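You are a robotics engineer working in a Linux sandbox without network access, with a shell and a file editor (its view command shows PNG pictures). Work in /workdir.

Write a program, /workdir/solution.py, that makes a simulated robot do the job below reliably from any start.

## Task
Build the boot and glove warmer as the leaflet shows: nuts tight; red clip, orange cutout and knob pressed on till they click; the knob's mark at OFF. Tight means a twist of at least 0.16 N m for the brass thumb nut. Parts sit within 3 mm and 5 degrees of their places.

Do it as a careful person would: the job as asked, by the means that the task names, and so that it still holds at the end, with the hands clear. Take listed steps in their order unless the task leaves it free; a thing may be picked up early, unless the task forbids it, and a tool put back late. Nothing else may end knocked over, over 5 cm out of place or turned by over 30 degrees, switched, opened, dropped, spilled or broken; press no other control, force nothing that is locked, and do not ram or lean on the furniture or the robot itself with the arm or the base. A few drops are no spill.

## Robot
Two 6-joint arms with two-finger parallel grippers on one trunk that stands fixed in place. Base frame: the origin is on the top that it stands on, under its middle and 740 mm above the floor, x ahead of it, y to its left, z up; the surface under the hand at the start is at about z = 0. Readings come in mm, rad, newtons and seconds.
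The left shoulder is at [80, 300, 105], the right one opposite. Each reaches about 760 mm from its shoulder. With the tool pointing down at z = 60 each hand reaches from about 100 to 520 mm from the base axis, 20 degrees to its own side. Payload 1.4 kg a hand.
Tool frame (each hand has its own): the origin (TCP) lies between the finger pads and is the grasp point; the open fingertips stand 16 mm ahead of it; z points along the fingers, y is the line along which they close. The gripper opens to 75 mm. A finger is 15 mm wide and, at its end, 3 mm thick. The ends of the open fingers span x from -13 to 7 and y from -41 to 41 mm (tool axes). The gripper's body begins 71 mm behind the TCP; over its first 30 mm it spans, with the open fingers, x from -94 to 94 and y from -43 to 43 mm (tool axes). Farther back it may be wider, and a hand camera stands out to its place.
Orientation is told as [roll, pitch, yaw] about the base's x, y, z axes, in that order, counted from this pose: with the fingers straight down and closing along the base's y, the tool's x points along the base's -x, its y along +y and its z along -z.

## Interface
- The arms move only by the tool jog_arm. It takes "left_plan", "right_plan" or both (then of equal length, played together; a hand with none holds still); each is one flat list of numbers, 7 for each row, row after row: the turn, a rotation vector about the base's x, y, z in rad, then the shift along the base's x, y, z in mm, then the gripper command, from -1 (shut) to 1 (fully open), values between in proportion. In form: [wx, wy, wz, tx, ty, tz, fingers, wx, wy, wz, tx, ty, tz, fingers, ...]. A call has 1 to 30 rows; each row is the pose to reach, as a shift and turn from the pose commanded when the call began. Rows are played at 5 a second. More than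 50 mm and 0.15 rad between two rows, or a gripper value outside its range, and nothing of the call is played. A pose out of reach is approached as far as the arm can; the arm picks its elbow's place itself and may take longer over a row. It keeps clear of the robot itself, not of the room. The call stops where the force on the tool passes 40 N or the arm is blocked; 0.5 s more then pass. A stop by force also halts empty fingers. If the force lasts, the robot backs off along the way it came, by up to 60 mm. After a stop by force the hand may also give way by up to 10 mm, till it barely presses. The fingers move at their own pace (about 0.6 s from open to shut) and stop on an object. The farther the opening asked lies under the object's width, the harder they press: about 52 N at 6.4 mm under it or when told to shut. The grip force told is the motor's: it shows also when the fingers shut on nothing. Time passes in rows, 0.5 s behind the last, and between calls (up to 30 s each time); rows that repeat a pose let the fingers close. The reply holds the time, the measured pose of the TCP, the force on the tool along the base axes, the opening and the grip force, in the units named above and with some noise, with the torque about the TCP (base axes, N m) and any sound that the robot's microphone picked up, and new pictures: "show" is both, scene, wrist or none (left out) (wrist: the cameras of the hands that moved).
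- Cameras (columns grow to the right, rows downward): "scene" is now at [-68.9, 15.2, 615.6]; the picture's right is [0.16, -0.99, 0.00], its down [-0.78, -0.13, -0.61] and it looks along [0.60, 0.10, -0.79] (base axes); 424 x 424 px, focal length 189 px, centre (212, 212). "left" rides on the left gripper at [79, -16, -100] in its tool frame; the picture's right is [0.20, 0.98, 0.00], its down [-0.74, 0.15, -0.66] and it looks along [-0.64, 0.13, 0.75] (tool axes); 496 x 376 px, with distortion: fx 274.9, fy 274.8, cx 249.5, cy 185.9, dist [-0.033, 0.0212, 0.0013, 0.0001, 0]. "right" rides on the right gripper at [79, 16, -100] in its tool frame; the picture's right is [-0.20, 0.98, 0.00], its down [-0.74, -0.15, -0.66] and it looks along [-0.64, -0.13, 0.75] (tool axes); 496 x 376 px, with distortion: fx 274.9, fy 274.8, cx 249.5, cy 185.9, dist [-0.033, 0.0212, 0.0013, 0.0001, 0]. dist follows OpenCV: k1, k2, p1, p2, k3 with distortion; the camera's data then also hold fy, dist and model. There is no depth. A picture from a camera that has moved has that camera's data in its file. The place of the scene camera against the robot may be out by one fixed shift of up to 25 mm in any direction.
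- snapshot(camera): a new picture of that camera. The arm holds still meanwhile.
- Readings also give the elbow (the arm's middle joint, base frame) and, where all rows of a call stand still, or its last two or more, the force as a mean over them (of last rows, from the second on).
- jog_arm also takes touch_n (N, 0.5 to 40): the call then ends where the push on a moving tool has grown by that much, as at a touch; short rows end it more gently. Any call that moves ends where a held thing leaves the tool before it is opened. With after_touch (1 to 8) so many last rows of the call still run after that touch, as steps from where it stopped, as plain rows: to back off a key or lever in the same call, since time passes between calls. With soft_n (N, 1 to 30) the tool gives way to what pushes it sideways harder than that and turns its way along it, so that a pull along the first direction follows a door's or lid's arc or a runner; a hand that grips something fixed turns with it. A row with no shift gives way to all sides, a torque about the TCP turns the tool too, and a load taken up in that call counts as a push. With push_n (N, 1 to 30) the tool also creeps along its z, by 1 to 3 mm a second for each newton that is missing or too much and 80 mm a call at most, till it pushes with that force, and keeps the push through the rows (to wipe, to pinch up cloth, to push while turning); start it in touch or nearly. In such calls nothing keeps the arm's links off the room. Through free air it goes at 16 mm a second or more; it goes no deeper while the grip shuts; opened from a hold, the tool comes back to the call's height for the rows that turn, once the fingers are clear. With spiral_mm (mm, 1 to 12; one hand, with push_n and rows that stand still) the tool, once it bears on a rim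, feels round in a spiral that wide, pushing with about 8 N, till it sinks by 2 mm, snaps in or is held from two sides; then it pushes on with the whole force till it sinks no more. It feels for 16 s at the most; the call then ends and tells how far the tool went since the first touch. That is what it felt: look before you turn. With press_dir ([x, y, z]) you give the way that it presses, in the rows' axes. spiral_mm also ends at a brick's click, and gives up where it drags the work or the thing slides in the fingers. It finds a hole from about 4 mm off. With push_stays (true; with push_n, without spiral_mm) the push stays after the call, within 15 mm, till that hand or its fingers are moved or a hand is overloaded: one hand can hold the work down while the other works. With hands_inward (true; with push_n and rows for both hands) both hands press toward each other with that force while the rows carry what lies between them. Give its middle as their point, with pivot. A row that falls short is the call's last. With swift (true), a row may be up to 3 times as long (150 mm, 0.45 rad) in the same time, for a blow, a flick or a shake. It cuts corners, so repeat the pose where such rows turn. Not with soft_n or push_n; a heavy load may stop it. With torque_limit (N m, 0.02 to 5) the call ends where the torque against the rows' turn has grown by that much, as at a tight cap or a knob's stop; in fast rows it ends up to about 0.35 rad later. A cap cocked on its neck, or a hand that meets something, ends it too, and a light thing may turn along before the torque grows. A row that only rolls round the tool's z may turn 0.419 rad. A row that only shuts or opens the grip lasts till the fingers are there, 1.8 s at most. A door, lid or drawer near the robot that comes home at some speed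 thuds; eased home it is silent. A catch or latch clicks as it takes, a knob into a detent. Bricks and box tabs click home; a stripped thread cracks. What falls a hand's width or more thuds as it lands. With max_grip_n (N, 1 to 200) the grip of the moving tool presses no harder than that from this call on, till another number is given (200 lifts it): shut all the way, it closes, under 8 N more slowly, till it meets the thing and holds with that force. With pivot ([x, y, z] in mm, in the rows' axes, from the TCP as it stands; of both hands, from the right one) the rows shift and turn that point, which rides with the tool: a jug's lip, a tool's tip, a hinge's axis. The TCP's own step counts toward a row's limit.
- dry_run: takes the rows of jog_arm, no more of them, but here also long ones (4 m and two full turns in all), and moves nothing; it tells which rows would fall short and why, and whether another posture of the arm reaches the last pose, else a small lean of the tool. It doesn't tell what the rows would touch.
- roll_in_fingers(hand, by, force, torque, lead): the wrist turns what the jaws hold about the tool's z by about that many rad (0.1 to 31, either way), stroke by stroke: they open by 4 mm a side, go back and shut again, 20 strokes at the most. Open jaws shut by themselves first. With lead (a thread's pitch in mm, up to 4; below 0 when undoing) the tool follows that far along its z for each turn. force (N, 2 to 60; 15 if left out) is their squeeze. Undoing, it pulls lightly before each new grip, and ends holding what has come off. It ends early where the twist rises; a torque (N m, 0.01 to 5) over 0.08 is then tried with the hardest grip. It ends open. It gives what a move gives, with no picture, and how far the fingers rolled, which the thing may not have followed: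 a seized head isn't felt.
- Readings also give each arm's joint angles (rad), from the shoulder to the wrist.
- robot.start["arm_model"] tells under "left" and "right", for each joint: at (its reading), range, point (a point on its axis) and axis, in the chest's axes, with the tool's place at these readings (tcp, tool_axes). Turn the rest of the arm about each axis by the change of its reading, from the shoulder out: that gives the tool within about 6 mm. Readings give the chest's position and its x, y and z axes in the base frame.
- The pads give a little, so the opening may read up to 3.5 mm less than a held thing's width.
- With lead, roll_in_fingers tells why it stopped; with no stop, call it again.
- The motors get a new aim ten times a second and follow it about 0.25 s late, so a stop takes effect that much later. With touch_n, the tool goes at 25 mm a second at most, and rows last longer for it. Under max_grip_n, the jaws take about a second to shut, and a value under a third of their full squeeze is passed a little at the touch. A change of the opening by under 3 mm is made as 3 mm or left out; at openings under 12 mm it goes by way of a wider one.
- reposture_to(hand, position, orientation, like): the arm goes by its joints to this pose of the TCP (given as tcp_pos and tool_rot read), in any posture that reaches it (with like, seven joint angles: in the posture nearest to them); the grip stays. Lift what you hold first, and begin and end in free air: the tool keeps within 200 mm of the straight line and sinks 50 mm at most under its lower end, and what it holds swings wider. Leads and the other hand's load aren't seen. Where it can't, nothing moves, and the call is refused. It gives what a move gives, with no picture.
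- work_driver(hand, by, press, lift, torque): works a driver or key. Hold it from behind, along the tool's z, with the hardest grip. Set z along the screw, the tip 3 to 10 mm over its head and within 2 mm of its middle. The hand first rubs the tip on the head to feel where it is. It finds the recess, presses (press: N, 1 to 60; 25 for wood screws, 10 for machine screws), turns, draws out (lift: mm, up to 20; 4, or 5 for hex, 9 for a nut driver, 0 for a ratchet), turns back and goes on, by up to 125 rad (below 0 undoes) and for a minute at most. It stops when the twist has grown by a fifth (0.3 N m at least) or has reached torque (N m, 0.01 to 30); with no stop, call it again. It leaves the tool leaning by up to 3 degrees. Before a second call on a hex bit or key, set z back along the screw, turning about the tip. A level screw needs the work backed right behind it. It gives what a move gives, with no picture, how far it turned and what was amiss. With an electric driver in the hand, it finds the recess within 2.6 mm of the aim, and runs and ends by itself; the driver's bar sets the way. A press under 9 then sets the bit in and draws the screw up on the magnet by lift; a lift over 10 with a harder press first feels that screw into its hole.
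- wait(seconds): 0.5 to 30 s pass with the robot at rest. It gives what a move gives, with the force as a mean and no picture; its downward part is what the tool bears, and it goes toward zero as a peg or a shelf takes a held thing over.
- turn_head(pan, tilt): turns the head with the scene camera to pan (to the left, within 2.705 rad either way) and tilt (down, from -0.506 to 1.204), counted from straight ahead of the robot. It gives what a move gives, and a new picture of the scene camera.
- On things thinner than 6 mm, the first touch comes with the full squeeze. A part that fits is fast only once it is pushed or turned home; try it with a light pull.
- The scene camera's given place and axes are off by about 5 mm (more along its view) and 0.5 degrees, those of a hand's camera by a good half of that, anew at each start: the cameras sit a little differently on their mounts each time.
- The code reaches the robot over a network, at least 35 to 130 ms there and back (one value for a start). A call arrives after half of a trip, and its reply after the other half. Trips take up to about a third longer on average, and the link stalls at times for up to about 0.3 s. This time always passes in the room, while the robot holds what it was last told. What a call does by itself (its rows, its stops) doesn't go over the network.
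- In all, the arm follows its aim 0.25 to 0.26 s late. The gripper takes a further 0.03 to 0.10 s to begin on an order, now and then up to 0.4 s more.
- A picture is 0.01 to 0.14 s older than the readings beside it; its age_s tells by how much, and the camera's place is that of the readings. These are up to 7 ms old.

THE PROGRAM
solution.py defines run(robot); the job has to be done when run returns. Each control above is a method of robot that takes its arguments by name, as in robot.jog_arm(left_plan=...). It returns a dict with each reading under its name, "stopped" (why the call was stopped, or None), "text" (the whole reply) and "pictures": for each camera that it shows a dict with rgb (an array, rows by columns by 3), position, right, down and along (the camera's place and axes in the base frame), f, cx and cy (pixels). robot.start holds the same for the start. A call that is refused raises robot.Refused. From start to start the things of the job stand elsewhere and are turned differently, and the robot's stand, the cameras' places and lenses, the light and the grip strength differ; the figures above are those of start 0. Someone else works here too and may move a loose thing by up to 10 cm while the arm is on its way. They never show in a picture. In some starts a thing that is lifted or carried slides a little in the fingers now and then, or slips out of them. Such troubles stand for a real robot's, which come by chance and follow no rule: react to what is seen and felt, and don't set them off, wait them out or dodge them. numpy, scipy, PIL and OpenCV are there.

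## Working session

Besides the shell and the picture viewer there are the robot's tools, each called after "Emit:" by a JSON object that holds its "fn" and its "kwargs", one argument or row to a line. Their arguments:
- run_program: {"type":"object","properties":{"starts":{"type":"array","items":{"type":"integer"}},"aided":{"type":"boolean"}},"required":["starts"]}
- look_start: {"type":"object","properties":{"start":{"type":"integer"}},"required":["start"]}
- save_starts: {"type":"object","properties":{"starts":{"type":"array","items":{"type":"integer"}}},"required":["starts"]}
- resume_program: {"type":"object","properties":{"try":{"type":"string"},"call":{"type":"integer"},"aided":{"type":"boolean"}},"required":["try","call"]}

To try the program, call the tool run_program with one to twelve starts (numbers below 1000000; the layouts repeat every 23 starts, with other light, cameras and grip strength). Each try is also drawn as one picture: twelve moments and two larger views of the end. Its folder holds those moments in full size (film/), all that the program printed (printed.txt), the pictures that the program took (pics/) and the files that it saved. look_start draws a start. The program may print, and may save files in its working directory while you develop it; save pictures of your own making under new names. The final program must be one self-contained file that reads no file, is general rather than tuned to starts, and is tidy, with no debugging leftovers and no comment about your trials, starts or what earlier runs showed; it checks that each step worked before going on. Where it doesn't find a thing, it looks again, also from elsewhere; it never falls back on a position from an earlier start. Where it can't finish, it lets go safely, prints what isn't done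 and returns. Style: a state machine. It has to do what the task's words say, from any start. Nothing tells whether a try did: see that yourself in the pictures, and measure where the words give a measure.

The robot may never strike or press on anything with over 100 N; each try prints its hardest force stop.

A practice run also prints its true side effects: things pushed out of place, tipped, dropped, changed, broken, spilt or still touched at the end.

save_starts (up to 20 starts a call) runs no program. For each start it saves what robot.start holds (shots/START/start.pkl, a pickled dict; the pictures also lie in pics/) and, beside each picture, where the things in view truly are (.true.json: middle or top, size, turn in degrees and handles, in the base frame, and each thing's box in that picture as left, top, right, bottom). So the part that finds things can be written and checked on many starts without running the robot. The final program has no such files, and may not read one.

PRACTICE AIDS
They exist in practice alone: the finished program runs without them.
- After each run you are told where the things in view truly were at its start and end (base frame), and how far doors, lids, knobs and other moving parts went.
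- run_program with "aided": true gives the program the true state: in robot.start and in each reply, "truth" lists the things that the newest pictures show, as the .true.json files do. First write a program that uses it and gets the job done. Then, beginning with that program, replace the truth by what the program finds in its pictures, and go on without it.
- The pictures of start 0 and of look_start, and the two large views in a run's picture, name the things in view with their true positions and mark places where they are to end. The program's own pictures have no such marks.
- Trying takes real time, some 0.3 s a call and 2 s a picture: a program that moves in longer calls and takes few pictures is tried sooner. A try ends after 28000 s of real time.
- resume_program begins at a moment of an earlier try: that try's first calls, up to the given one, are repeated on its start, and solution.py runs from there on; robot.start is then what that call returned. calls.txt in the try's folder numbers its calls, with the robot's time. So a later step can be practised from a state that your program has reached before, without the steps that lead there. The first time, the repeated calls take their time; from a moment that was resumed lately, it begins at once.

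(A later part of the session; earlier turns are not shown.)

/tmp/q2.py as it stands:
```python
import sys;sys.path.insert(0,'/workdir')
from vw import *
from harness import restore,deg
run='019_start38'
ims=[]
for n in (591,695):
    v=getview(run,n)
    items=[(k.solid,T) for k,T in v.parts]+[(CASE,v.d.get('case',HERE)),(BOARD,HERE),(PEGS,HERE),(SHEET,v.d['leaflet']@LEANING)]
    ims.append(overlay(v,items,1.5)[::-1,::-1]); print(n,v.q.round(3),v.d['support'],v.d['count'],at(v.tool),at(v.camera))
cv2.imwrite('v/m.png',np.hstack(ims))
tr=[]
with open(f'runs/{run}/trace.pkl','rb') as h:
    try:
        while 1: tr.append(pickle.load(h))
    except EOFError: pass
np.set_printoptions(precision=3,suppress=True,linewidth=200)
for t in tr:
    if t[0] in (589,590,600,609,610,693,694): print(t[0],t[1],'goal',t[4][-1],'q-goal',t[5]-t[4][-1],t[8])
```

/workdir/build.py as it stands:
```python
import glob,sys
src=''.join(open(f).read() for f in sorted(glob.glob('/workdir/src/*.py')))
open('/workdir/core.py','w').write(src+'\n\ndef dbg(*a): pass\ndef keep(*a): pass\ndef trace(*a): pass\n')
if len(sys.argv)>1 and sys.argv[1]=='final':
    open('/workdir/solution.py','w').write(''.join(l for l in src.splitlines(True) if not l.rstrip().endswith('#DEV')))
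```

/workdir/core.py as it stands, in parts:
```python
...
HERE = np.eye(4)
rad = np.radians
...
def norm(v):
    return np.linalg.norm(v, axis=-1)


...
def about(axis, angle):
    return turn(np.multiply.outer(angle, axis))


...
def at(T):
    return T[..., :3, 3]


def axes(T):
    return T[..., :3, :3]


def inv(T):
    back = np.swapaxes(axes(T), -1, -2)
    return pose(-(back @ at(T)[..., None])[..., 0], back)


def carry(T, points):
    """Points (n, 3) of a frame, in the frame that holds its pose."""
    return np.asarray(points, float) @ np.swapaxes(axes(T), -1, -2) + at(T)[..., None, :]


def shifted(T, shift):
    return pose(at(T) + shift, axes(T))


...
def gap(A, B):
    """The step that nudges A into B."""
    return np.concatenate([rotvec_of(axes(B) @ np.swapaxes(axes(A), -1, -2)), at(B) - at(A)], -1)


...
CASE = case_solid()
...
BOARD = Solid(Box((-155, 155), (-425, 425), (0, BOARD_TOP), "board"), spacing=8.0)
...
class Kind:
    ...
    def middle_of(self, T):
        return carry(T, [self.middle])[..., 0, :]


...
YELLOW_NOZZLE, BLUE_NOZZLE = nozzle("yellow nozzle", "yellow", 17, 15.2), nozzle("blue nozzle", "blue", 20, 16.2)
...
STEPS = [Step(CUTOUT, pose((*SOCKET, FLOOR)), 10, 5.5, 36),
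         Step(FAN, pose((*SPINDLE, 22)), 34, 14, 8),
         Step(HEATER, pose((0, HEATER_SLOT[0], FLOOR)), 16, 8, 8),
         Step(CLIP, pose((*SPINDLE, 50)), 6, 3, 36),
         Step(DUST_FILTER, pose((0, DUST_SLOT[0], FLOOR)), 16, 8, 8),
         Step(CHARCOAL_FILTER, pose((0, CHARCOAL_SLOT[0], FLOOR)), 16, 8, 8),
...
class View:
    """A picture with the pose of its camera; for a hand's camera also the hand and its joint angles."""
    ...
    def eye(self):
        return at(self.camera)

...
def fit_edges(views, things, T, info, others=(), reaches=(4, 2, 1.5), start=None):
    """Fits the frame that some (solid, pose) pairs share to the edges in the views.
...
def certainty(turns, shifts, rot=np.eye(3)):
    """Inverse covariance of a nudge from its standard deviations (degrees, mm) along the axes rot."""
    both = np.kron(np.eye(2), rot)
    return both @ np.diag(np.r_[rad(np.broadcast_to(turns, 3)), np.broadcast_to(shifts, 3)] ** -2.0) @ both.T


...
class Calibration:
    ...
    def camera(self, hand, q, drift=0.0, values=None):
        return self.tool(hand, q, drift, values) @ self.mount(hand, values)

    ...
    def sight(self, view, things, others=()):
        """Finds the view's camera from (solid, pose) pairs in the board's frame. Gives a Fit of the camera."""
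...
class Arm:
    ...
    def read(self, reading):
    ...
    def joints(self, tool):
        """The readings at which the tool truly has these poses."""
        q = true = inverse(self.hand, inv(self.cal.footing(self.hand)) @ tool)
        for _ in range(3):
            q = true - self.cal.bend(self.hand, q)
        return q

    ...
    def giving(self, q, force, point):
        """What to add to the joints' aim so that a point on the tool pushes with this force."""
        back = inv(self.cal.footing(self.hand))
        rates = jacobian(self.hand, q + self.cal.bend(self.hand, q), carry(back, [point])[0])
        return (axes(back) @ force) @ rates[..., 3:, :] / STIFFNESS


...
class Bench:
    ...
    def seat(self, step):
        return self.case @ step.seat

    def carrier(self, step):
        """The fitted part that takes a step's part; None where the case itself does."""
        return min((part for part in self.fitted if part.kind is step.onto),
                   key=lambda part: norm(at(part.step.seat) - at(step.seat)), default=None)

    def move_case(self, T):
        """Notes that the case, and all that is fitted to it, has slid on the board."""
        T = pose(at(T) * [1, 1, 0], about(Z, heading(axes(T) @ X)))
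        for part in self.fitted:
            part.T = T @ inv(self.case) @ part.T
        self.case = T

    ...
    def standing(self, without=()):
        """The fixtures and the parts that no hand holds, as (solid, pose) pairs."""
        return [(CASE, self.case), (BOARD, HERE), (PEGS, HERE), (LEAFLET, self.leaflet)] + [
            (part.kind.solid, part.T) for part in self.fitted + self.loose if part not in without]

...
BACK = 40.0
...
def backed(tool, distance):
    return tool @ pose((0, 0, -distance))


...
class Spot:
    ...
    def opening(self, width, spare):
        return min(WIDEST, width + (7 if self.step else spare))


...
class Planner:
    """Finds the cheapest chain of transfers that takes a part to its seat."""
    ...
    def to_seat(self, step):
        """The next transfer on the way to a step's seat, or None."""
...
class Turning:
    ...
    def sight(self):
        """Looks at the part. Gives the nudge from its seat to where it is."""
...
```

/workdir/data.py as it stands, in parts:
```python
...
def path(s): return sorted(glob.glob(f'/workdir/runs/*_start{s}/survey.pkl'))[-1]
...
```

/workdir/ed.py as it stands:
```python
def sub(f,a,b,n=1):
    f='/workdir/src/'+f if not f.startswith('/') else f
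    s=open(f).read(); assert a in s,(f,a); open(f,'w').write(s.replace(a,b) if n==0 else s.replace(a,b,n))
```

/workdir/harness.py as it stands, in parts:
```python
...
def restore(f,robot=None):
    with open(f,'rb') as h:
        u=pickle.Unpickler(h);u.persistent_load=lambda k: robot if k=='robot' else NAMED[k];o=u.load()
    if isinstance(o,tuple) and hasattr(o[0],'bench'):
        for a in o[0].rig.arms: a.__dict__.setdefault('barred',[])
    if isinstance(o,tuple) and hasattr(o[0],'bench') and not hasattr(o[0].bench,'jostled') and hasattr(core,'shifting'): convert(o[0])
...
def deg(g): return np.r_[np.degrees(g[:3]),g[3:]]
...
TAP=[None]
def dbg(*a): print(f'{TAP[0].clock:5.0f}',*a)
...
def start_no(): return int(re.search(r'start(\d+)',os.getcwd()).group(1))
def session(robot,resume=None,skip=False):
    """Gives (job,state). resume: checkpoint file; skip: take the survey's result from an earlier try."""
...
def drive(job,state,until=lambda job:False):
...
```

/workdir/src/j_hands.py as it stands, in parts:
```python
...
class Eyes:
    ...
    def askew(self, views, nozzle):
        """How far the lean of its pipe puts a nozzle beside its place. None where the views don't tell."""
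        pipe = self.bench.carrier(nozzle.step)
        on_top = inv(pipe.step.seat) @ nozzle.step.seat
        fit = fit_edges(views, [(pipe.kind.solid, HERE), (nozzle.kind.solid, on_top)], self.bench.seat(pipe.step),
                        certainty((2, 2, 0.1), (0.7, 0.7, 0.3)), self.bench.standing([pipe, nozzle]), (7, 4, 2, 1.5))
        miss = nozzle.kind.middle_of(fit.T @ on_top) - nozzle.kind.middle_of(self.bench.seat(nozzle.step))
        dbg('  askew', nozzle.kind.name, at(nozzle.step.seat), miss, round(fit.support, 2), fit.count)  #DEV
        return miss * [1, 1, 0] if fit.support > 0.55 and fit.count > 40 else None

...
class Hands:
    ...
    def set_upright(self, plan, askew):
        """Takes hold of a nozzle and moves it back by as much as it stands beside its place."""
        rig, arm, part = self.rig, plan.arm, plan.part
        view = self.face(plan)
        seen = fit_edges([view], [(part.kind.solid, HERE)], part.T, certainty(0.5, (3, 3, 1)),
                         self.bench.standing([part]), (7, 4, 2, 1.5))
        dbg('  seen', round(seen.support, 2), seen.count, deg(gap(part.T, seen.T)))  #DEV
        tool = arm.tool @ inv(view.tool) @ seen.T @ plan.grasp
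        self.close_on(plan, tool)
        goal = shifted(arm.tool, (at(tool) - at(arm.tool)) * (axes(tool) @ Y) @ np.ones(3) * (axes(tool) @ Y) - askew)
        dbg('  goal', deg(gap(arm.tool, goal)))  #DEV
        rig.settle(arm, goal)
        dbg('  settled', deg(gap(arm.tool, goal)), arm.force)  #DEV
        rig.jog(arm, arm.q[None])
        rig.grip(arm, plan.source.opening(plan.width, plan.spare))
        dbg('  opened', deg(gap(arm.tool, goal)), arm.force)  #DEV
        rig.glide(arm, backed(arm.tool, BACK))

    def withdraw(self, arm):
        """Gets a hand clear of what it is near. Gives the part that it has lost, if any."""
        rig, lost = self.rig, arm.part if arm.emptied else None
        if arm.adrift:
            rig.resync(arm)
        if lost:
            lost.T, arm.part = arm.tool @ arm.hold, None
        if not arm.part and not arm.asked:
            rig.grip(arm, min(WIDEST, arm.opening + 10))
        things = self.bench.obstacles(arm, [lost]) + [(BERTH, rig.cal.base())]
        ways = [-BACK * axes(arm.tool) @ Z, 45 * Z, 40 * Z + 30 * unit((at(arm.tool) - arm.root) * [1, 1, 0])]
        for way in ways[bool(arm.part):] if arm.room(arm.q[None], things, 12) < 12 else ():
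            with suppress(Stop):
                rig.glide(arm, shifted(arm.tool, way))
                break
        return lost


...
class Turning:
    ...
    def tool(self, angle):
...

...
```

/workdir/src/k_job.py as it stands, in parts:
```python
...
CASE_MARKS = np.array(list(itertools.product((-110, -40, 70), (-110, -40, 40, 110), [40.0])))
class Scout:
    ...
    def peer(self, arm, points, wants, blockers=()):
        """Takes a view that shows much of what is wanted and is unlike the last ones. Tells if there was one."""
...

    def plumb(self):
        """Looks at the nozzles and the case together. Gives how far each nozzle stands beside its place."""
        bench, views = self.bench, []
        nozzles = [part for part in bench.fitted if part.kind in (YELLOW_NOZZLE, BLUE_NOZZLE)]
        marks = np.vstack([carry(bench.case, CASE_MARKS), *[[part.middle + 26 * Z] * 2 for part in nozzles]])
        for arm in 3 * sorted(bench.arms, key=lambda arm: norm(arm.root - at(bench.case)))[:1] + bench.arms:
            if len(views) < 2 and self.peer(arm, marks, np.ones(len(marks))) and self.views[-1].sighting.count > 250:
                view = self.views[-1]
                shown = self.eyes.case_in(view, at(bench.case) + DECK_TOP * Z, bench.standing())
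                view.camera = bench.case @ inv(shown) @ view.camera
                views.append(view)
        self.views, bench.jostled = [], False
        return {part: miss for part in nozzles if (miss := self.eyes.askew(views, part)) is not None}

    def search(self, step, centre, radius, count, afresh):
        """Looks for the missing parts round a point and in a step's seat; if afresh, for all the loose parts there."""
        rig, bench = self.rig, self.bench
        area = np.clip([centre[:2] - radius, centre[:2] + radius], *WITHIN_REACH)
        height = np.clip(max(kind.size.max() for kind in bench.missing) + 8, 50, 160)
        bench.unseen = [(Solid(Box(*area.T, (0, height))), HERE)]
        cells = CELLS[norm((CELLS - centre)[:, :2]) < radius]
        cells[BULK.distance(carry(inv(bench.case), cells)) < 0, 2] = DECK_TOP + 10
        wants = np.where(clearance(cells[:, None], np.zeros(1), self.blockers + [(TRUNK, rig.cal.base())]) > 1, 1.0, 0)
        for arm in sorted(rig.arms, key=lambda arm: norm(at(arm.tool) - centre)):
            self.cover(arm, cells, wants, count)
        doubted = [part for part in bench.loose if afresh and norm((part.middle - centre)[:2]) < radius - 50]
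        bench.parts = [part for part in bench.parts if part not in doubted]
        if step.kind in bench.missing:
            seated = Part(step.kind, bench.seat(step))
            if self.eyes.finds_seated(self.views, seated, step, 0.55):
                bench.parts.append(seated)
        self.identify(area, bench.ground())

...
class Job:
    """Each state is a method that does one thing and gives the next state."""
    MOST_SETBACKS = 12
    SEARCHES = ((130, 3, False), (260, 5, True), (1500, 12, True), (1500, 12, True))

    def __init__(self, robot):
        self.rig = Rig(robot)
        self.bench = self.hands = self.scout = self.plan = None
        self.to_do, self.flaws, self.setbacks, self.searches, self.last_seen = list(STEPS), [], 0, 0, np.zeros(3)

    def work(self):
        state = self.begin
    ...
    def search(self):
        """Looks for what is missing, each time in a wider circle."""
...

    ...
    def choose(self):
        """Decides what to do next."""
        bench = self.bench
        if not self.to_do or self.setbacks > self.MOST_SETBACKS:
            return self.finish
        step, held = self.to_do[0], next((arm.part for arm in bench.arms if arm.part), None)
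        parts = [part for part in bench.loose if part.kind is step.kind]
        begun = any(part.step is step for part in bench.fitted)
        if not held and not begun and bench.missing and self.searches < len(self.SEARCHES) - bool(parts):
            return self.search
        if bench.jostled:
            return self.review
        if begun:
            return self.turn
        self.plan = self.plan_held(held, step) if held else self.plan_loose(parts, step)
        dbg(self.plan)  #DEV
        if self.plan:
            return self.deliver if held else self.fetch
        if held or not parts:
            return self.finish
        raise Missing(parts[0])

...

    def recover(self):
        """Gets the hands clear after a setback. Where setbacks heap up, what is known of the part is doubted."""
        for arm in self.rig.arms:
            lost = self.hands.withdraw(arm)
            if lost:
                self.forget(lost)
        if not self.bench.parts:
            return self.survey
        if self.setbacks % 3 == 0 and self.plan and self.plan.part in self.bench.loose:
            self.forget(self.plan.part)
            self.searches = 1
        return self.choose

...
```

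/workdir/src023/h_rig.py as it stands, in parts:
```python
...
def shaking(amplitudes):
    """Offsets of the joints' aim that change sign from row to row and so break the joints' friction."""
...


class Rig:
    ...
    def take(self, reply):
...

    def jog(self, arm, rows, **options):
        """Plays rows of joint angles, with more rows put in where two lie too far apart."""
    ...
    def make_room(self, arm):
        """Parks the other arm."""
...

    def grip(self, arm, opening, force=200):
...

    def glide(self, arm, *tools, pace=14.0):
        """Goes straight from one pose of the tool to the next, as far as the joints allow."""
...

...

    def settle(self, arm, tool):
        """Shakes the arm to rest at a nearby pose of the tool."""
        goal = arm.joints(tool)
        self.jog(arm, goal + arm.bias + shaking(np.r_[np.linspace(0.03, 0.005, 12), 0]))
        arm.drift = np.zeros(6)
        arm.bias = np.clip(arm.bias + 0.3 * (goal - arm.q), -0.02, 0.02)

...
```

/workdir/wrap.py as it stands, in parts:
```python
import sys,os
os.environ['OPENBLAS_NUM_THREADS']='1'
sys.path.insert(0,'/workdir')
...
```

```bash
cd /workdir && cat > q1.py <<'EOF'
import os,sys
os.environ['OPENBLAS_NUM_THREADS']='1'
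from harness import *
job=restore('runs/024_start31/ck846.pkl')[0];bench=job.bench;eyes=job.hands.eyes;cal=job.rig.cal
def load(f):
    d=pickle.load(open(f,'rb'));d['rgb']=cv2.imdecode(d['rgb'],1)
    v=View(d,d['camera'],d['hand'],d['q'],d['drift'],d['tool'],d['opening']);v.d=d;return v
th=rad(-1.3);C=np.array([348.9,204.4,0]);R=about(Z,th)
nozzles=[p for p in bench.fitted if 'nozzle' in p.kind.name]
def truth(v):
    out=[]
    for p in nozzles:
        want=C+R@at(p.step.seat)
        c=[np.array(t['centre']) for t in v.d['truth'] if 'nozzle' in t['name']]
        c=min(c,key=lambda c:norm((c-want)[:2]));out.append((c-want)[:2])
    return np.array(out)
sets=[('024',[830,833,835]),('024',[839,842,845]),('025',[830,833,835]),('025',[850,853]),('025',[868,871]),('025',[885,888,890]),('025',[905,908,911,913]),('025',[927,929,932])]
case0=bench.case
def measure(views):
    out=[]
    for n in nozzles:
        pipe=bench.carrier(n.step);on_top=inv(pipe.step.seat)@n.step.seat
        fit=fit_edges(views,[(pipe.kind.solid,HERE),(n.kind.solid,on_top)],bench.seat(pipe.step),certainty((2,2,0.1),(0.7,0.7,0.3)),bench.standing([pipe,n]),(7,4,2,1.5))
        out.append((n.kind.middle_of(fit.T@on_top)-n.kind.middle_of(bench.seat(n.step)))[:2])
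    return np.array(out)
errs={}
for run,ns in sets:
    bench.move_case(case0)
    views=[load(f'runs/{run}_start31/views/{n}.pkl') for n in ns];tr=truth(views[-1])
    print(run,ns,[v.d['count'] for v in views],[v.eye.round() for v in views])
    good=[v for v in views if v.d['count']>250]
    def rep(k,m): errs.setdefault(k,[]).append(m-tr);print('  ',k,(m-tr).ravel())
    rep('A',measure(good))
    for v in views: v.camera=cal.camera(v.hand,v.q,v.drift)
    rep('cal',measure(views))
    others=[t for t in bench.standing() if t[0] is not CASE]
    f=fit_edges(views,[(CASE,HERE)],bench.case,certainty((0.01,0.01,1),(2,2,0.01)),others);print('   case',deg(gap(case0,f.T)),f.support)
    bench.move_case(f.T);rep('cal+planar',measure(views))
    for it in range(2):
        for v in views:
            v.camera=cal.camera(v.hand,v.q,v.drift)
            s=cal.sight(v,[(CASE,bench.case),(BOARD,HERE)],[(p.kind.solid,p.T) for p in bench.parts])
            if s.count>200: v.camera=s.T
        others=[t for t in bench.standing() if t[0] is not CASE]
        f=fit_edges(views,[(CASE,HERE)],bench.case,certainty((0.01,0.01,1),(2,2,0.01)),others);print('   case',deg(gap(case0,f.T)),f.support)
        bench.move_case(f.T)
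    rep('sight+planar',measure(good))
for k,e in errs.items():
    e=np.array(e);print(k,'mean',e.mean((0,1)),'rms',np.sqrt((e**2).sum(-1).mean()).round(2),'max',norm(e).max().round(2))
EOF
python3 q1.py
```

```text
024 [830, 833, 835] [146, 274, 454] [array([-31.,  45., 426.]), array([ -8.,  34., 401.]), array([-172., -111.,  320.])]
   A [ 1.9  0.  -0.2  0.3  1.1  0.6  0.7 -0.5]
   cal [ 0.7  1.3 -1.5  2.4  0.3  2.  -1.2  0.7]
   case [ 0.   0.  -1.1 -0.9  0.2  0. ] 0.7258299696695045
   cal+planar [0.7 2.  0.4 1.3 0.3 1.1 0.7 1.3]
   case [ 0.   0.  -1.2 -0.9  0.2  0. ] 0.7436778589985028
   case [ 0.   0.  -1.2 -0.9  0.3  0. ] 0.7528141922915055
   sight+planar [0.8 2.1 0.3 0.9 0.4 1.3 2.5 1. ]
024 [839, 842, 845] [366, 546, 562] [array([ -23., -142.,  454.]), array([ -86., -189.,  384.]), array([-113., -202.,  325.])]
   A [ 1.5  0.7 -0.1 -0.1  0.8  0.3  0.1 -1.1]
   cal [ 0.2  2.5 -2.   2.4 -0.5  3.1 -1.9  1. ]
   case [-0.  -0.  -0.3 -1.3  2.1 -0. ] 0.7850872145695207
   cal+planar [ 1.3  0.7 -0.3 -0.1  0.6  0.6 -0.2 -0.9]
   case [-0.  -0.  -0.5 -1.3  1.8  0. ] 0.7858504068685136
   case [-0.  -0.  -0.5 -1.2  1.8 -0. ] 0.8232848083370337
   sight+planar [ 1.9  1.4  0.1 -0.2  1.   1.1  0.1 -0.6]
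025 [830, 833, 835] [143, 278, 458] [array([-31.,  45., 426.]), array([ -8.,  34., 401.]), array([-172., -112.,  320.])]
   A [ 1.9  0.2 -0.2  0.3  0.9  0.6  0.5 -0.5]
   cal [ 0.6  1.4 -1.4  2.4  0.2  2.1 -1.4  0.7]
   case [ 0.   0.  -1.2 -0.8  0.2  0. ] 0.7190892973226861
   cal+planar [0.4 2.1 0.4 1.2 0.1 1.2 0.6 1.3]
   case [ 0.   0.  -1.2 -0.9  0.2  0. ] 0.7423554340498274
   case [ 0.   0.  -1.1 -0.9  0.4  0. ] 0.7500871433118919
   sight+planar [0.7 1.9 0.2 0.8 0.3 1.2 2.  1. ]
025 [850, 853] [568, 304] [array([-148., -123.,  349.]), array([-64., 134., 363.])]
   A [ 1.2 -0.5 -0.8  0.1  0.7 -0.  -0.6 -1.6]
   cal [ 1.1  1.5 -1.1  2.9  0.7  2.7 -1.1  1. ]
   case [-0.   0.  -0.4 -0.1  2.   0. ] 0.6845947627417236
   cal+planar [ 1.  -0.3 -0.7  0.6  0.7 -0.2 -0.6 -0.7]
   case [ 0.   0.  -1.  -0.3  0.8  0. ] 0.6765284786974048
   case [-0.  -0.  -0.3 -0.4  2.   0. ] 0.7004981292429651
   sight+planar [ 1.  -0.1 -0.7 -0.3  0.5  0.1 -0.3 -1.6]
025 [868, 871] [400, 372] [array([-84.,  95., 437.]), array([-67., -52., 394.])]
   A [ 1.3 -0.6 -0.6  0.8  0.8  0.1 -0.6 -0.9]
   cal [ 0.8  1.2 -1.5  2.5  0.6  1.8 -1.3  0.8]
   case [-0.   0.  -0.3 -0.6  1.4  0. ] 0.7076011155210319
   cal+planar [ 1.1 -0.  -0.7  1.   1.   0.2 -0.5 -0.5]
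   case [ 0.   0.  -1.  -1.  -0.1  0. ] 0.7155766805205555
   case [ 0.  -0.  -0.9 -1.1  0.1 -0. ] 0.6966332546251365
   sight+planar [1.2 1.6 0.4 1.4 0.9 1.  0.7 1. ]
025 [885, 888, 890] [174, 379, 475] [array([-151.,  -39.,  441.]), array([-81., 150., 421.]), array([-194.,   -8.,  290.])]
   A [ 2.6 -0.8 -0.1 -0.5  1.1  0.3  0.5 -1. ]
   cal [ 2.3  1.7 -0.3  1.9  0.7  2.7  0.5  1.2]
   case [-0.  -0.  -0.5 -0.3  1.4 -0. ] 0.6781877642590444
   cal+planar [2.2 0.6 0.5 0.1 0.5 0.8 1.2 0.1]
   case [-0.   0.  -0.4 -0.3  1.5 -0. ] 0.7153044085662981
   case [-0.   0.  -0.4 -0.3  1.5 -0. ] 0.709508091980003
   sight+planar [ 2.1 -0.   0.2 -0.1  0.7  0.6  0.6 -0.2]
025 [905, 908, 911, 913] [214, 517, 127, 268] [array([-99., -80., 420.]), array([-151.,  136.,  380.]), array([-44., -64., 444.]), array([-100.,    1.,  402.])]
   A [ 1.2 -1.9 -0.6 -1.2  0.4 -0.8 -0.2 -1.6]
   cal [ 0.4  1.7 -1.4  2.3  0.3  2.6 -0.5  1.8]
   case [-0.  -0.  -0.6 -0.8  1.5 -0. ] 0.6988027938105894
   cal+planar [0.5 0.6 0.  0.5 0.4 0.3 1.1 0.8]
   case [ 0.  -0.  -0.7 -0.6  1.4  0. ] 0.6835854194010528
   case [ 0.  -0.  -0.7 -0.6  1.4  0. ] 0.6844418626419057
   sight+planar [ 0.4  0.9  0.   0.6 -0.5  0.9  0.4  1.1]
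025 [927, 929, 932] [121, 663, 538] [array([-13., -23., 459.]), array([-163., -204.,  386.]), array([-159.,  136.,  364.])]
   A [ 2.5 -1.1 -0.4 -1.7  1.6 -0.5  0.8 -2.6]
   cal [ 0.5  1.  -1.8  1.6  0.7  1.7 -0.6  0.5]
   case [-0.  -0.  -0.4 -0.7  1.4 -0. ] 0.7341115669793129
   cal+planar [ 0.8 -0.1 -0.7 -0.1  1.   0.   0.5 -0.6]
   case [-0.   0.  -0.4 -0.7  1.3 -0. ] 0.7264196411178925
   case [-0.   0.  -0.5 -0.7  1.3 -0. ] 0.7332612586544861
   sight+planar [ 1.7  0.  -0.2 -0.7  1.1 -0.   0.8 -1.1]
A mean [ 0.6 -0.5] rms 1.46 max 2.79
cal mean [-0.3  1.8] rms 2.21 max 3.12
cal+planar mean [0.4 0.5] rms 1.17 max 2.23
sight+planar mean [0.7 0.5] rms 1.42 max 2.69
```

```bash
cd /workdir && python3 - <<'EOF'
s=open('q1.py').read()
a=s.index("    rep('A'");b=s.index("for k,e in errs")
s=s[:a]+'''    for v in views: v.camera=cal.camera(v.hand,v.q,v.drift)
    deck=[p for p in bench.fitted if p.kind is DECK][0]
    for name,group in (('case',[(CASE,HERE)]),('both',[(CASE,HERE),(DECK.solid,deck.step.seat)]),('deck',[(DECK.solid,deck.step.seat)])):
      for z in (0.01,1):
        bench.move_case(case0)
        others=[t for t in bench.standing() if t[0] not in dict(group)]
        f=fit_edges(views,group,bench.case,certainty((0.01,0.01,1),(2,2,z)),others);print('   ',name,deg(gap(case0,f.T)),round(f.support,2),f.count)
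        cams=[v.camera for v in views]
        for v in views: v.camera=bench.case@inv(f.T)@v.camera
        rep(name+str(z),measure(views))
        for v,c in zip(views,cams): v.camera=c
'''+s[b:]
open('q2.py','w').write(s)
EOF
python3 q2.py | tail -42
```

```text
    case [-0.   0.  -0.5 -0.   1.1 -1.4] 0.73 678
   case1 [2.1 0.7 0.9 0.2 0.3 0.8 1.3 0.2]
    both [-0.  -0.  -0.2 -0.2  0.9 -0. ] 0.6 1940
   both0.01 [2.3 0.9 0.1 0.9 0.7 1.5 0.9 0.5]
    both [-0.   0.  -0.3  0.1  0.9 -1.1] 0.62 1818
   both1 [2.1 0.8 0.4 0.7 0.4 1.3 0.9 0.4]
    deck [ 0.  -0.   0.1 -0.2  0.1 -0. ] 0.67 1145
   deck0.01 [ 2.7  1.5 -0.2  1.9  1.1  2.7  0.6  1. ]
    deck [ 0.   0.   0.1 -0.   0.1 -0.5] 0.68 1147
   deck1 [ 2.5  1.4 -0.2  1.8  0.9  2.5  0.5  0.9]
025 [905, 908, 911, 913] [214, 517, 127, 268] [array([-99., -80., 420.]), array([-151.,  136.,  380.]), array([-44., -64., 444.]), array([-100.,    1.,  402.])]
    case [-0.  -0.  -0.6 -0.8  1.5 -0. ] 0.7 875
   case0.01 [0.5 0.6 0.  0.5 0.4 0.3 1.1 0.8]
    case [-0.  -0.  -0.6 -0.8  1.4 -0.5] 0.7 875
   case1 [1.  0.9 0.  0.4 0.4 0.1 1.2 0.8]
    both [ 0.  -0.  -0.5 -0.8  1.3 -0. ] 0.64 2201
   both0.01 [ 0.7  0.7 -0.1  0.7  0.5  0.6  0.9  0.9]
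    both [ 0.  -0.  -0.4 -0.7  1.1 -1.4] 0.64 2050
   both1 [ 2.   1.7 -0.2  0.9  0.6  1.   1.2  0.9]
    deck [ 0.  -0.  -0.2 -0.9  0.6 -0. ] 0.65 1554
   deck0.01 [ 1.   1.2 -0.3  1.6  1.   1.9  0.7  1.4]
    deck [ 0.  -0.  -0.2 -0.7  0.6 -1.5] 0.68 1555
   deck1 [ 2.2  2.1 -0.4  1.4  0.8  1.7  1.1  1.2]
025 [927, 929, 932] [121, 663, 538] [array([-13., -23., 459.]), array([-163., -204.,  386.]), array([-159.,  136.,  364.])]
    case [-0.  -0.  -0.4 -0.7  1.4 -0. ] 0.73 1083
   case0.01 [ 0.8 -0.1 -0.7 -0.1  1.1  0.   0.5 -0.6]
    case [-0.   0.  -0.4 -0.7  1.4 -0.2] 0.74 1085
   case1 [ 0.9 -0.2 -0.7 -0.1  1.1 -0.   0.5 -0.7]
    both [ 0.   0.  -0.5 -0.7  1.1 -0. ] 0.65 2056
   both0.01 [ 0.7  0.2 -0.7  0.1  0.9  0.2  0.6 -0.3]
    both [ 0.   0.  -0.5 -0.6  1.1 -0.6] 0.66 2059
   both1 [ 0.7  0.3 -0.7  0.2  0.9  0.2  0.6 -0.1]
    deck [ 0.   0.  -0.3 -0.5 -0.3 -0. ] 0.66 1142
   deck0.01 [ 0.6  1.6 -1.1  1.8  0.9  1.9  0.1  1.1]
    deck [ 0.   0.  -0.3 -0.3 -0.2 -0.9] 0.67 1143
   deck1 [ 0.7  1.5 -1.2  1.8  0.8  1.7  0.1  1.1]
case0.01 mean [0.5 0.5] rms 1.18 max 2.24
case1 mean [0.4 0.5] rms 1.22 max 2.23
both0.01 mean [0.4 0.8] rms 1.24 max 2.5
both1 mean [0.4 0.9] rms 1.28 max 2.58
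deck0.01 mean [0.4 1.6] rms 1.95 max 3.04
deck1 mean [0.4 1.6] rms 1.96 max 3.01
```

```bash
cd /workdir && python3 - <<'EOF'
from ed import sub
s=open('src/k_job.py').read()
a=s.index("    def plumb(self):");b=s.index("    def search(self, step, centre")
s=s[:a]+'''    def plumb(self):
        """Looks at the nozzles and the case together. Gives how far each nozzle stands beside its place."""
        bench, self.views = self.bench, []
        nozzles = [part for part in bench.fitted if part.kind in (YELLOW_NOZZLE, BLUE_NOZZLE)]
        marks = np.vstack([carry(bench.case, CASE_MARKS), *[[part.middle + 26 * Z] * 2 for part in nozzles]])
        for arm in sorted(bench.arms, key=lambda arm: norm(arm.root - at(bench.case))):
            for _ in range(3 - len(self.views)):
                self.peer(arm, marks, np.ones(len(marks)))
        for view in self.views:
            view.camera = self.rig.cal.camera(view.hand, view.q, view.drift)
        case = fit_edges(self.views, [(CASE, HERE)], bench.case, certainty((0.01, 0.01, 1), (2, 2, 0.01)),
                         [thing for thing in bench.standing() if thing[0] is not CASE])
        dbg('  plumb', round(case.support, 2), case.count, deg(gap(bench.case, case.T)))  #DEV
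        for view in self.views:
            view.camera = bench.case @ inv(case.T) @ view.camera
        return {part: self.eyes.askew(self.views, part) for part in nozzles if case.support > 0.5}

'''+s[b:]
open('src/k_job.py','w').write(s)
sub('j_hands.py','''beside its place. None where the views don't tell."""''','''beside its place; zero where the views don't tell."""''')
sub('j_hands.py','''        return miss * [1, 1, 0] if fit.support > 0.55 and fit.count > 40 else None''','''        return miss * [1, 1, 0] * (fit.support > 0.55 and fit.count > 40)''')
s=open('src/j_hands.py').read()
a=s.index("        goal = shifted(arm.tool, (at(tool) - at(arm.tool)) * (axes");b=s.index("    def withdraw(self, arm):")
s=s[:a]+'''        closing = axes(tool) @ Y
        pulled = closing * (closing @ (at(arm.tool) - at(tool)))
        goal = shifted(arm.tool, -askew - pulled)
        rig.settle(arm, goal, push=3)
        dbg('  settled', deg(gap(goal, arm.tool)), arm.force)  #DEV
        rig.jog(arm, arm.q[None])
        rig.grip(arm, plan.source.opening(plan.width, plan.spare))
        rig.glide(arm, backed(arm.tool, BACK))

'''+s[b:]
open('src/j_hands.py','w').write(s)
sub('h_rig.py','''    def settle(self, arm, tool):
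        """Shakes the arm to rest at a nearby pose of the tool."""
        goal = arm.joints(tool)
        self.jog(arm, goal + arm.bias + shaking(np.r_[np.linspace(0.03, 0.005, 12), 0]))
''','''    def settle(self, arm, tool, push=0.0):
        """Shakes the arm to rest at a nearby pose of the tool, where it bears down with a push."""
        goal = arm.joints(tool)
        aim = goal + arm.bias + arm.giving(goal, -push * Z, at(tool))
        self.jog(arm, aim + shaking(np.r_[np.linspace(0.03, 0.005, 12), 0]))
''')
sub('k_job.py','''    MOST_SETBACKS = 12
''','''    MOST_SETBACKS, MOST_NUDGES = 12, 6
''')
sub('k_job.py','''        self.to_do, self.flaws, self.setbacks, self.searches, self.last_seen = list(STEPS), [], 0, 0, np.zeros(3)
''','''        self.to_do, self.flaws, self.last_seen = list(STEPS), [], np.zeros(3)
        self.setbacks = self.searches = self.nudges = 0
''')
sub('k_job.py','''        if not self.to_do or self.setbacks > self.MOST_SETBACKS:
            return self.finish
''','''        if self.setbacks > self.MOST_SETBACKS:
            return self.finish
        if not self.to_do:
            return self.review if bench.jostled else self.straighten
''')
sub('k_job.py','''    def recover(self):''','''    def straighten(self):
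        """Sets upright the pipe whose nozzle stands farthest beside its place, till none does by much."""
        nozzle, askew = max(self.scout.plumb().items(), key=lambda item: norm(item[1]), default=(None, np.zeros(3)))
        if norm(askew) < 2:
            return self.finish
        nozzle.T = shifted(self.bench.seat(nozzle.step), askew)
        plan = self.nudges < self.MOST_NUDGES and Planner(self.bench, nozzle, self.setbacks).to_seat(nozzle.step)
        if not plan:
            if norm(askew) > 3:
                self.flaws.append(f"setting the pipe of a {nozzle.kind.name} upright")
            return self.finish
        dbg(plan)  #DEV
        self.nudges += 1
        self.rig.make_room(plan.arm)
        self.hands.set_upright(plan, 0.8 * askew)
        return self.straighten

    def recover(self):''')
EOF
python3 build.py && cat > solution.py <<'EOF'
import sys,os
os.environ['OPENBLAS_NUM_THREADS']='1'
sys.path.insert(0,'/workdir')
from harness import *
def run(robot):
    n=start_no();f=sorted(glob.glob(f'/workdir/runs/020_start{n}/ck*.pkl'),key=lambda f:int(re.search(r'ck(\d+)',f).group(1)))[-1]
    job,state=session(robot,f);job.nudges=0
    robot=TAP[0];job.rig.take(robot.wait(seconds=0.5))
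    old=job.scout.plumb
    def plumb():
        m=old();print('TRUTH',[ (t['name'][:6],np.round(t['centre'][:2]).tolist()) for t in robot.fresh or [] if any(w in t['name'] for w in('nozzle','deck','nut'))]);return m
    type(job.scout).plumb0=type(job.scout).plumb
    def p(self):
        m=self.plumb0();print('TRUTH',[ (t['name'][:6],np.round(t['centre'][:2]).tolist()) for t in robot.fresh or [] if any(w in t['name'] for w in('nozzle','deck','nut'))]);return m
    type(job.scout).plumb=p
    drive(job,state)
EOF
```

```text
(no output)
```

Emit:
{"fn": "resume_program", "kwargs": {
  "try": "020_start34",
  "call": 812,
  "aided": true
}}

```text
start 34: the program ran to its end; ended at 1738 s after 30 calls; force stops 1, the hardest at 40 N; side effects: none; picture: runs/026_start34/film.png
truly, at the start (base frame, mm): white fan wheel middle [445.0, 5.0, 20.0], turned -90.0 degrees; copper heater block middle [455.0, -75.0, 26.0], turned -90.0 degrees; green dust filter middle [446.0, -256.0, 6.0], turned 92.0 degrees; black charcoal filter middle [381.0, -260.0, 8.0], turned 119.0 degrees; black warmer deck middle [224.0, 533.0, 22.0], turned 113.0 degrees; long air pipe middle [440.0, 577.0, 81.0], turned 78.0 degrees; blue boot nozzle middle [529.0, 472.0, 26.0], turned 172.0 degrees; short air pipe middle [463.0, 493.0, 51.0], turned 95.0 degrees; yellow glove nozzle middle [285.0, -85.0, 32.0], turned -90.0 degrees; long air pipe middle [410.0, 507.0, 81.0], turned 1.0 degrees; blue boot nozzle middle [472.0, 383.0, 32.0], turned 77.0 degrees; short air pipe middle [466.0, 184.0, 51.0], turned 7.0 degrees; yellow glove nozzle middle [285.0, -165.0, 32.0], turned -90.0 degrees; orange thermal cutout middle [357.0, -167.0, 14.0], turned 156.0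 degrees; brass thumb nut middle [469.0, -176.0, 14.0], turned 98.0 degrees; brass thumb nut middle [519.0, -177.0, 8.0], turned 65.0 degrees
truly, at the end (base frame, mm): black warmer deck middle [349.0, 204.0, 82.0], turned -91.0 degrees; long air pipe middle [391.0, 152.0, 147.0], turned -7.0 degrees; blue boot nozzle middle [391.0, 151.0, 232.0], turned 125.0 degrees; short air pipe middle [307.0, 153.0, 117.0], turned 51.0 degrees; yellow glove nozzle middle [307.0, 257.0, 172.0], turned -45.0 degrees; long air pipe middle [392.0, 256.0, 147.0], turned -31.0 degrees; blue boot nozzle middle [392.0, 255.0, 232.0], turned 69.0 degrees; short air pipe middle [308.0, 257.0, 117.0], turned 16.0 degrees; yellow glove nozzle middle [307.0, 153.0, 172.0], turned -52.0 degrees; brass thumb nut middle [349.0, 312.0, 80.0], turned 72.0 degrees; brass thumb nut middle [347.0, 96.0, 80.0], turned 43.0 degrees; white timer knob middle [238.0, 205.0, 46.0], turned -90.0 degrees; grey warmer case middle [323.0, 205.0, 47.0], turned -91.0 degrees; brown parts board middle [345.0, 205.0, 11.0], turned -90.0 degrees
```

```bash
cd /workdir && cat runs/026_start34/log.txt | cut -c1-320
```

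```text
 1681 == choose call 813
 1687   [view 816]
 1690   [view 818]
 1697   [view 821]
 1697   plumb 0.72 756 [ 0.   0.  -0.  -0.6 -0.6  0. ]
 1697   askew yellow nozzle [-42. -52. 146.] [ 0.7  0.5 -0.1] 0.8 231
 1697   askew blue nozzle [ 42.  52. 206.] [ 3.2  0.2 -0.1] 0.85 281
 1697   askew yellow nozzle [-42.  52. 146.] [0.4 0.6 0.1] 0.75 249
 1697   askew blue nozzle [ 42. -52. 206.] [ 2.1 -0.7 -0.8] 0.84 343
TRUTH [('black ', [349.0, 204.0]), ('blue b', [391.0, 151.0]), ('yellow', [307.0, 257.0]), ('blue b', [394.0, 256.0]), ('yellow', [307.0, 153.0]), ('brass ', [349.0, 312.0]), ('brass ', [347.0, 96.0])]
 1697 blue nozzle left c4.9 w40 t30>30 [ 50.  51. 206.]>[ 47.  51. 206.] hold[12. -0. 25.]
 1699   resync [ 0.9  0.5 -0.2  0.2  0.3 -2.3] []
 1704   [view 825]
 1704   seen 0.85 72 [ 0.1 -0.  -0.  -1.4 -0.3  0.3]
 1707   trim [ 0.   0.  -0.1  0.3 -0.2 -0.2]
 1707   trim [ 0.   0.  -0.1  0.3 -0.2 -0.2]
 1709   closed 38.8 40 [-0.2 -0.1  0.2 -0.2  0.1  0.2]
 1712   settled [ 0.1 -0.1  0.   0.9  0.  -0.2] [ 1.5 -1.1  3.7]
 1719   [view 835]
 1725   [view 837]
 1732   [view 840]
 1732   plumb 0.66 1083 [-0.  -0.  -0.2 -0.9 -1.1 -0. ]
 1732   askew yellow nozzle [-42. -52. 146.] [ 1.4  0.5 -0.3] 0.76 251
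 1732   askew blue nozzle [ 42.  52. 206.] [1.3 0.5 0.1] 0.87 362
 1732   askew yellow nozzle [-42.  52. 146.] [0.8 1.5 0.2] 0.69 116
 1732   askew blue nozzle [ 42. -52. 206.] [ 1.8  0.2 -0.1] 0.88 374
TRUTH [('black ', [349.0, 204.0]), ('blue b', [391.0, 151.0]), ('yellow', [307.0, 257.0]), ('blue b', [392.0, 255.0]), ('yellow', [307.0, 153.0]), ('brass ', [349.0, 312.0]), ('brass ', [347.0, 96.0])]
 1738 end; cpu 4 real 56
```

```bash
cd /workdir && python3 build.py && cp wrap.py solution.py && rm -rf src027 && cp -r src src027 && df -h /workdir | tail -1 && du -sh runs
```

```text
/dev/vda        252G   10G   72G  13% /
8.3G	runs
```

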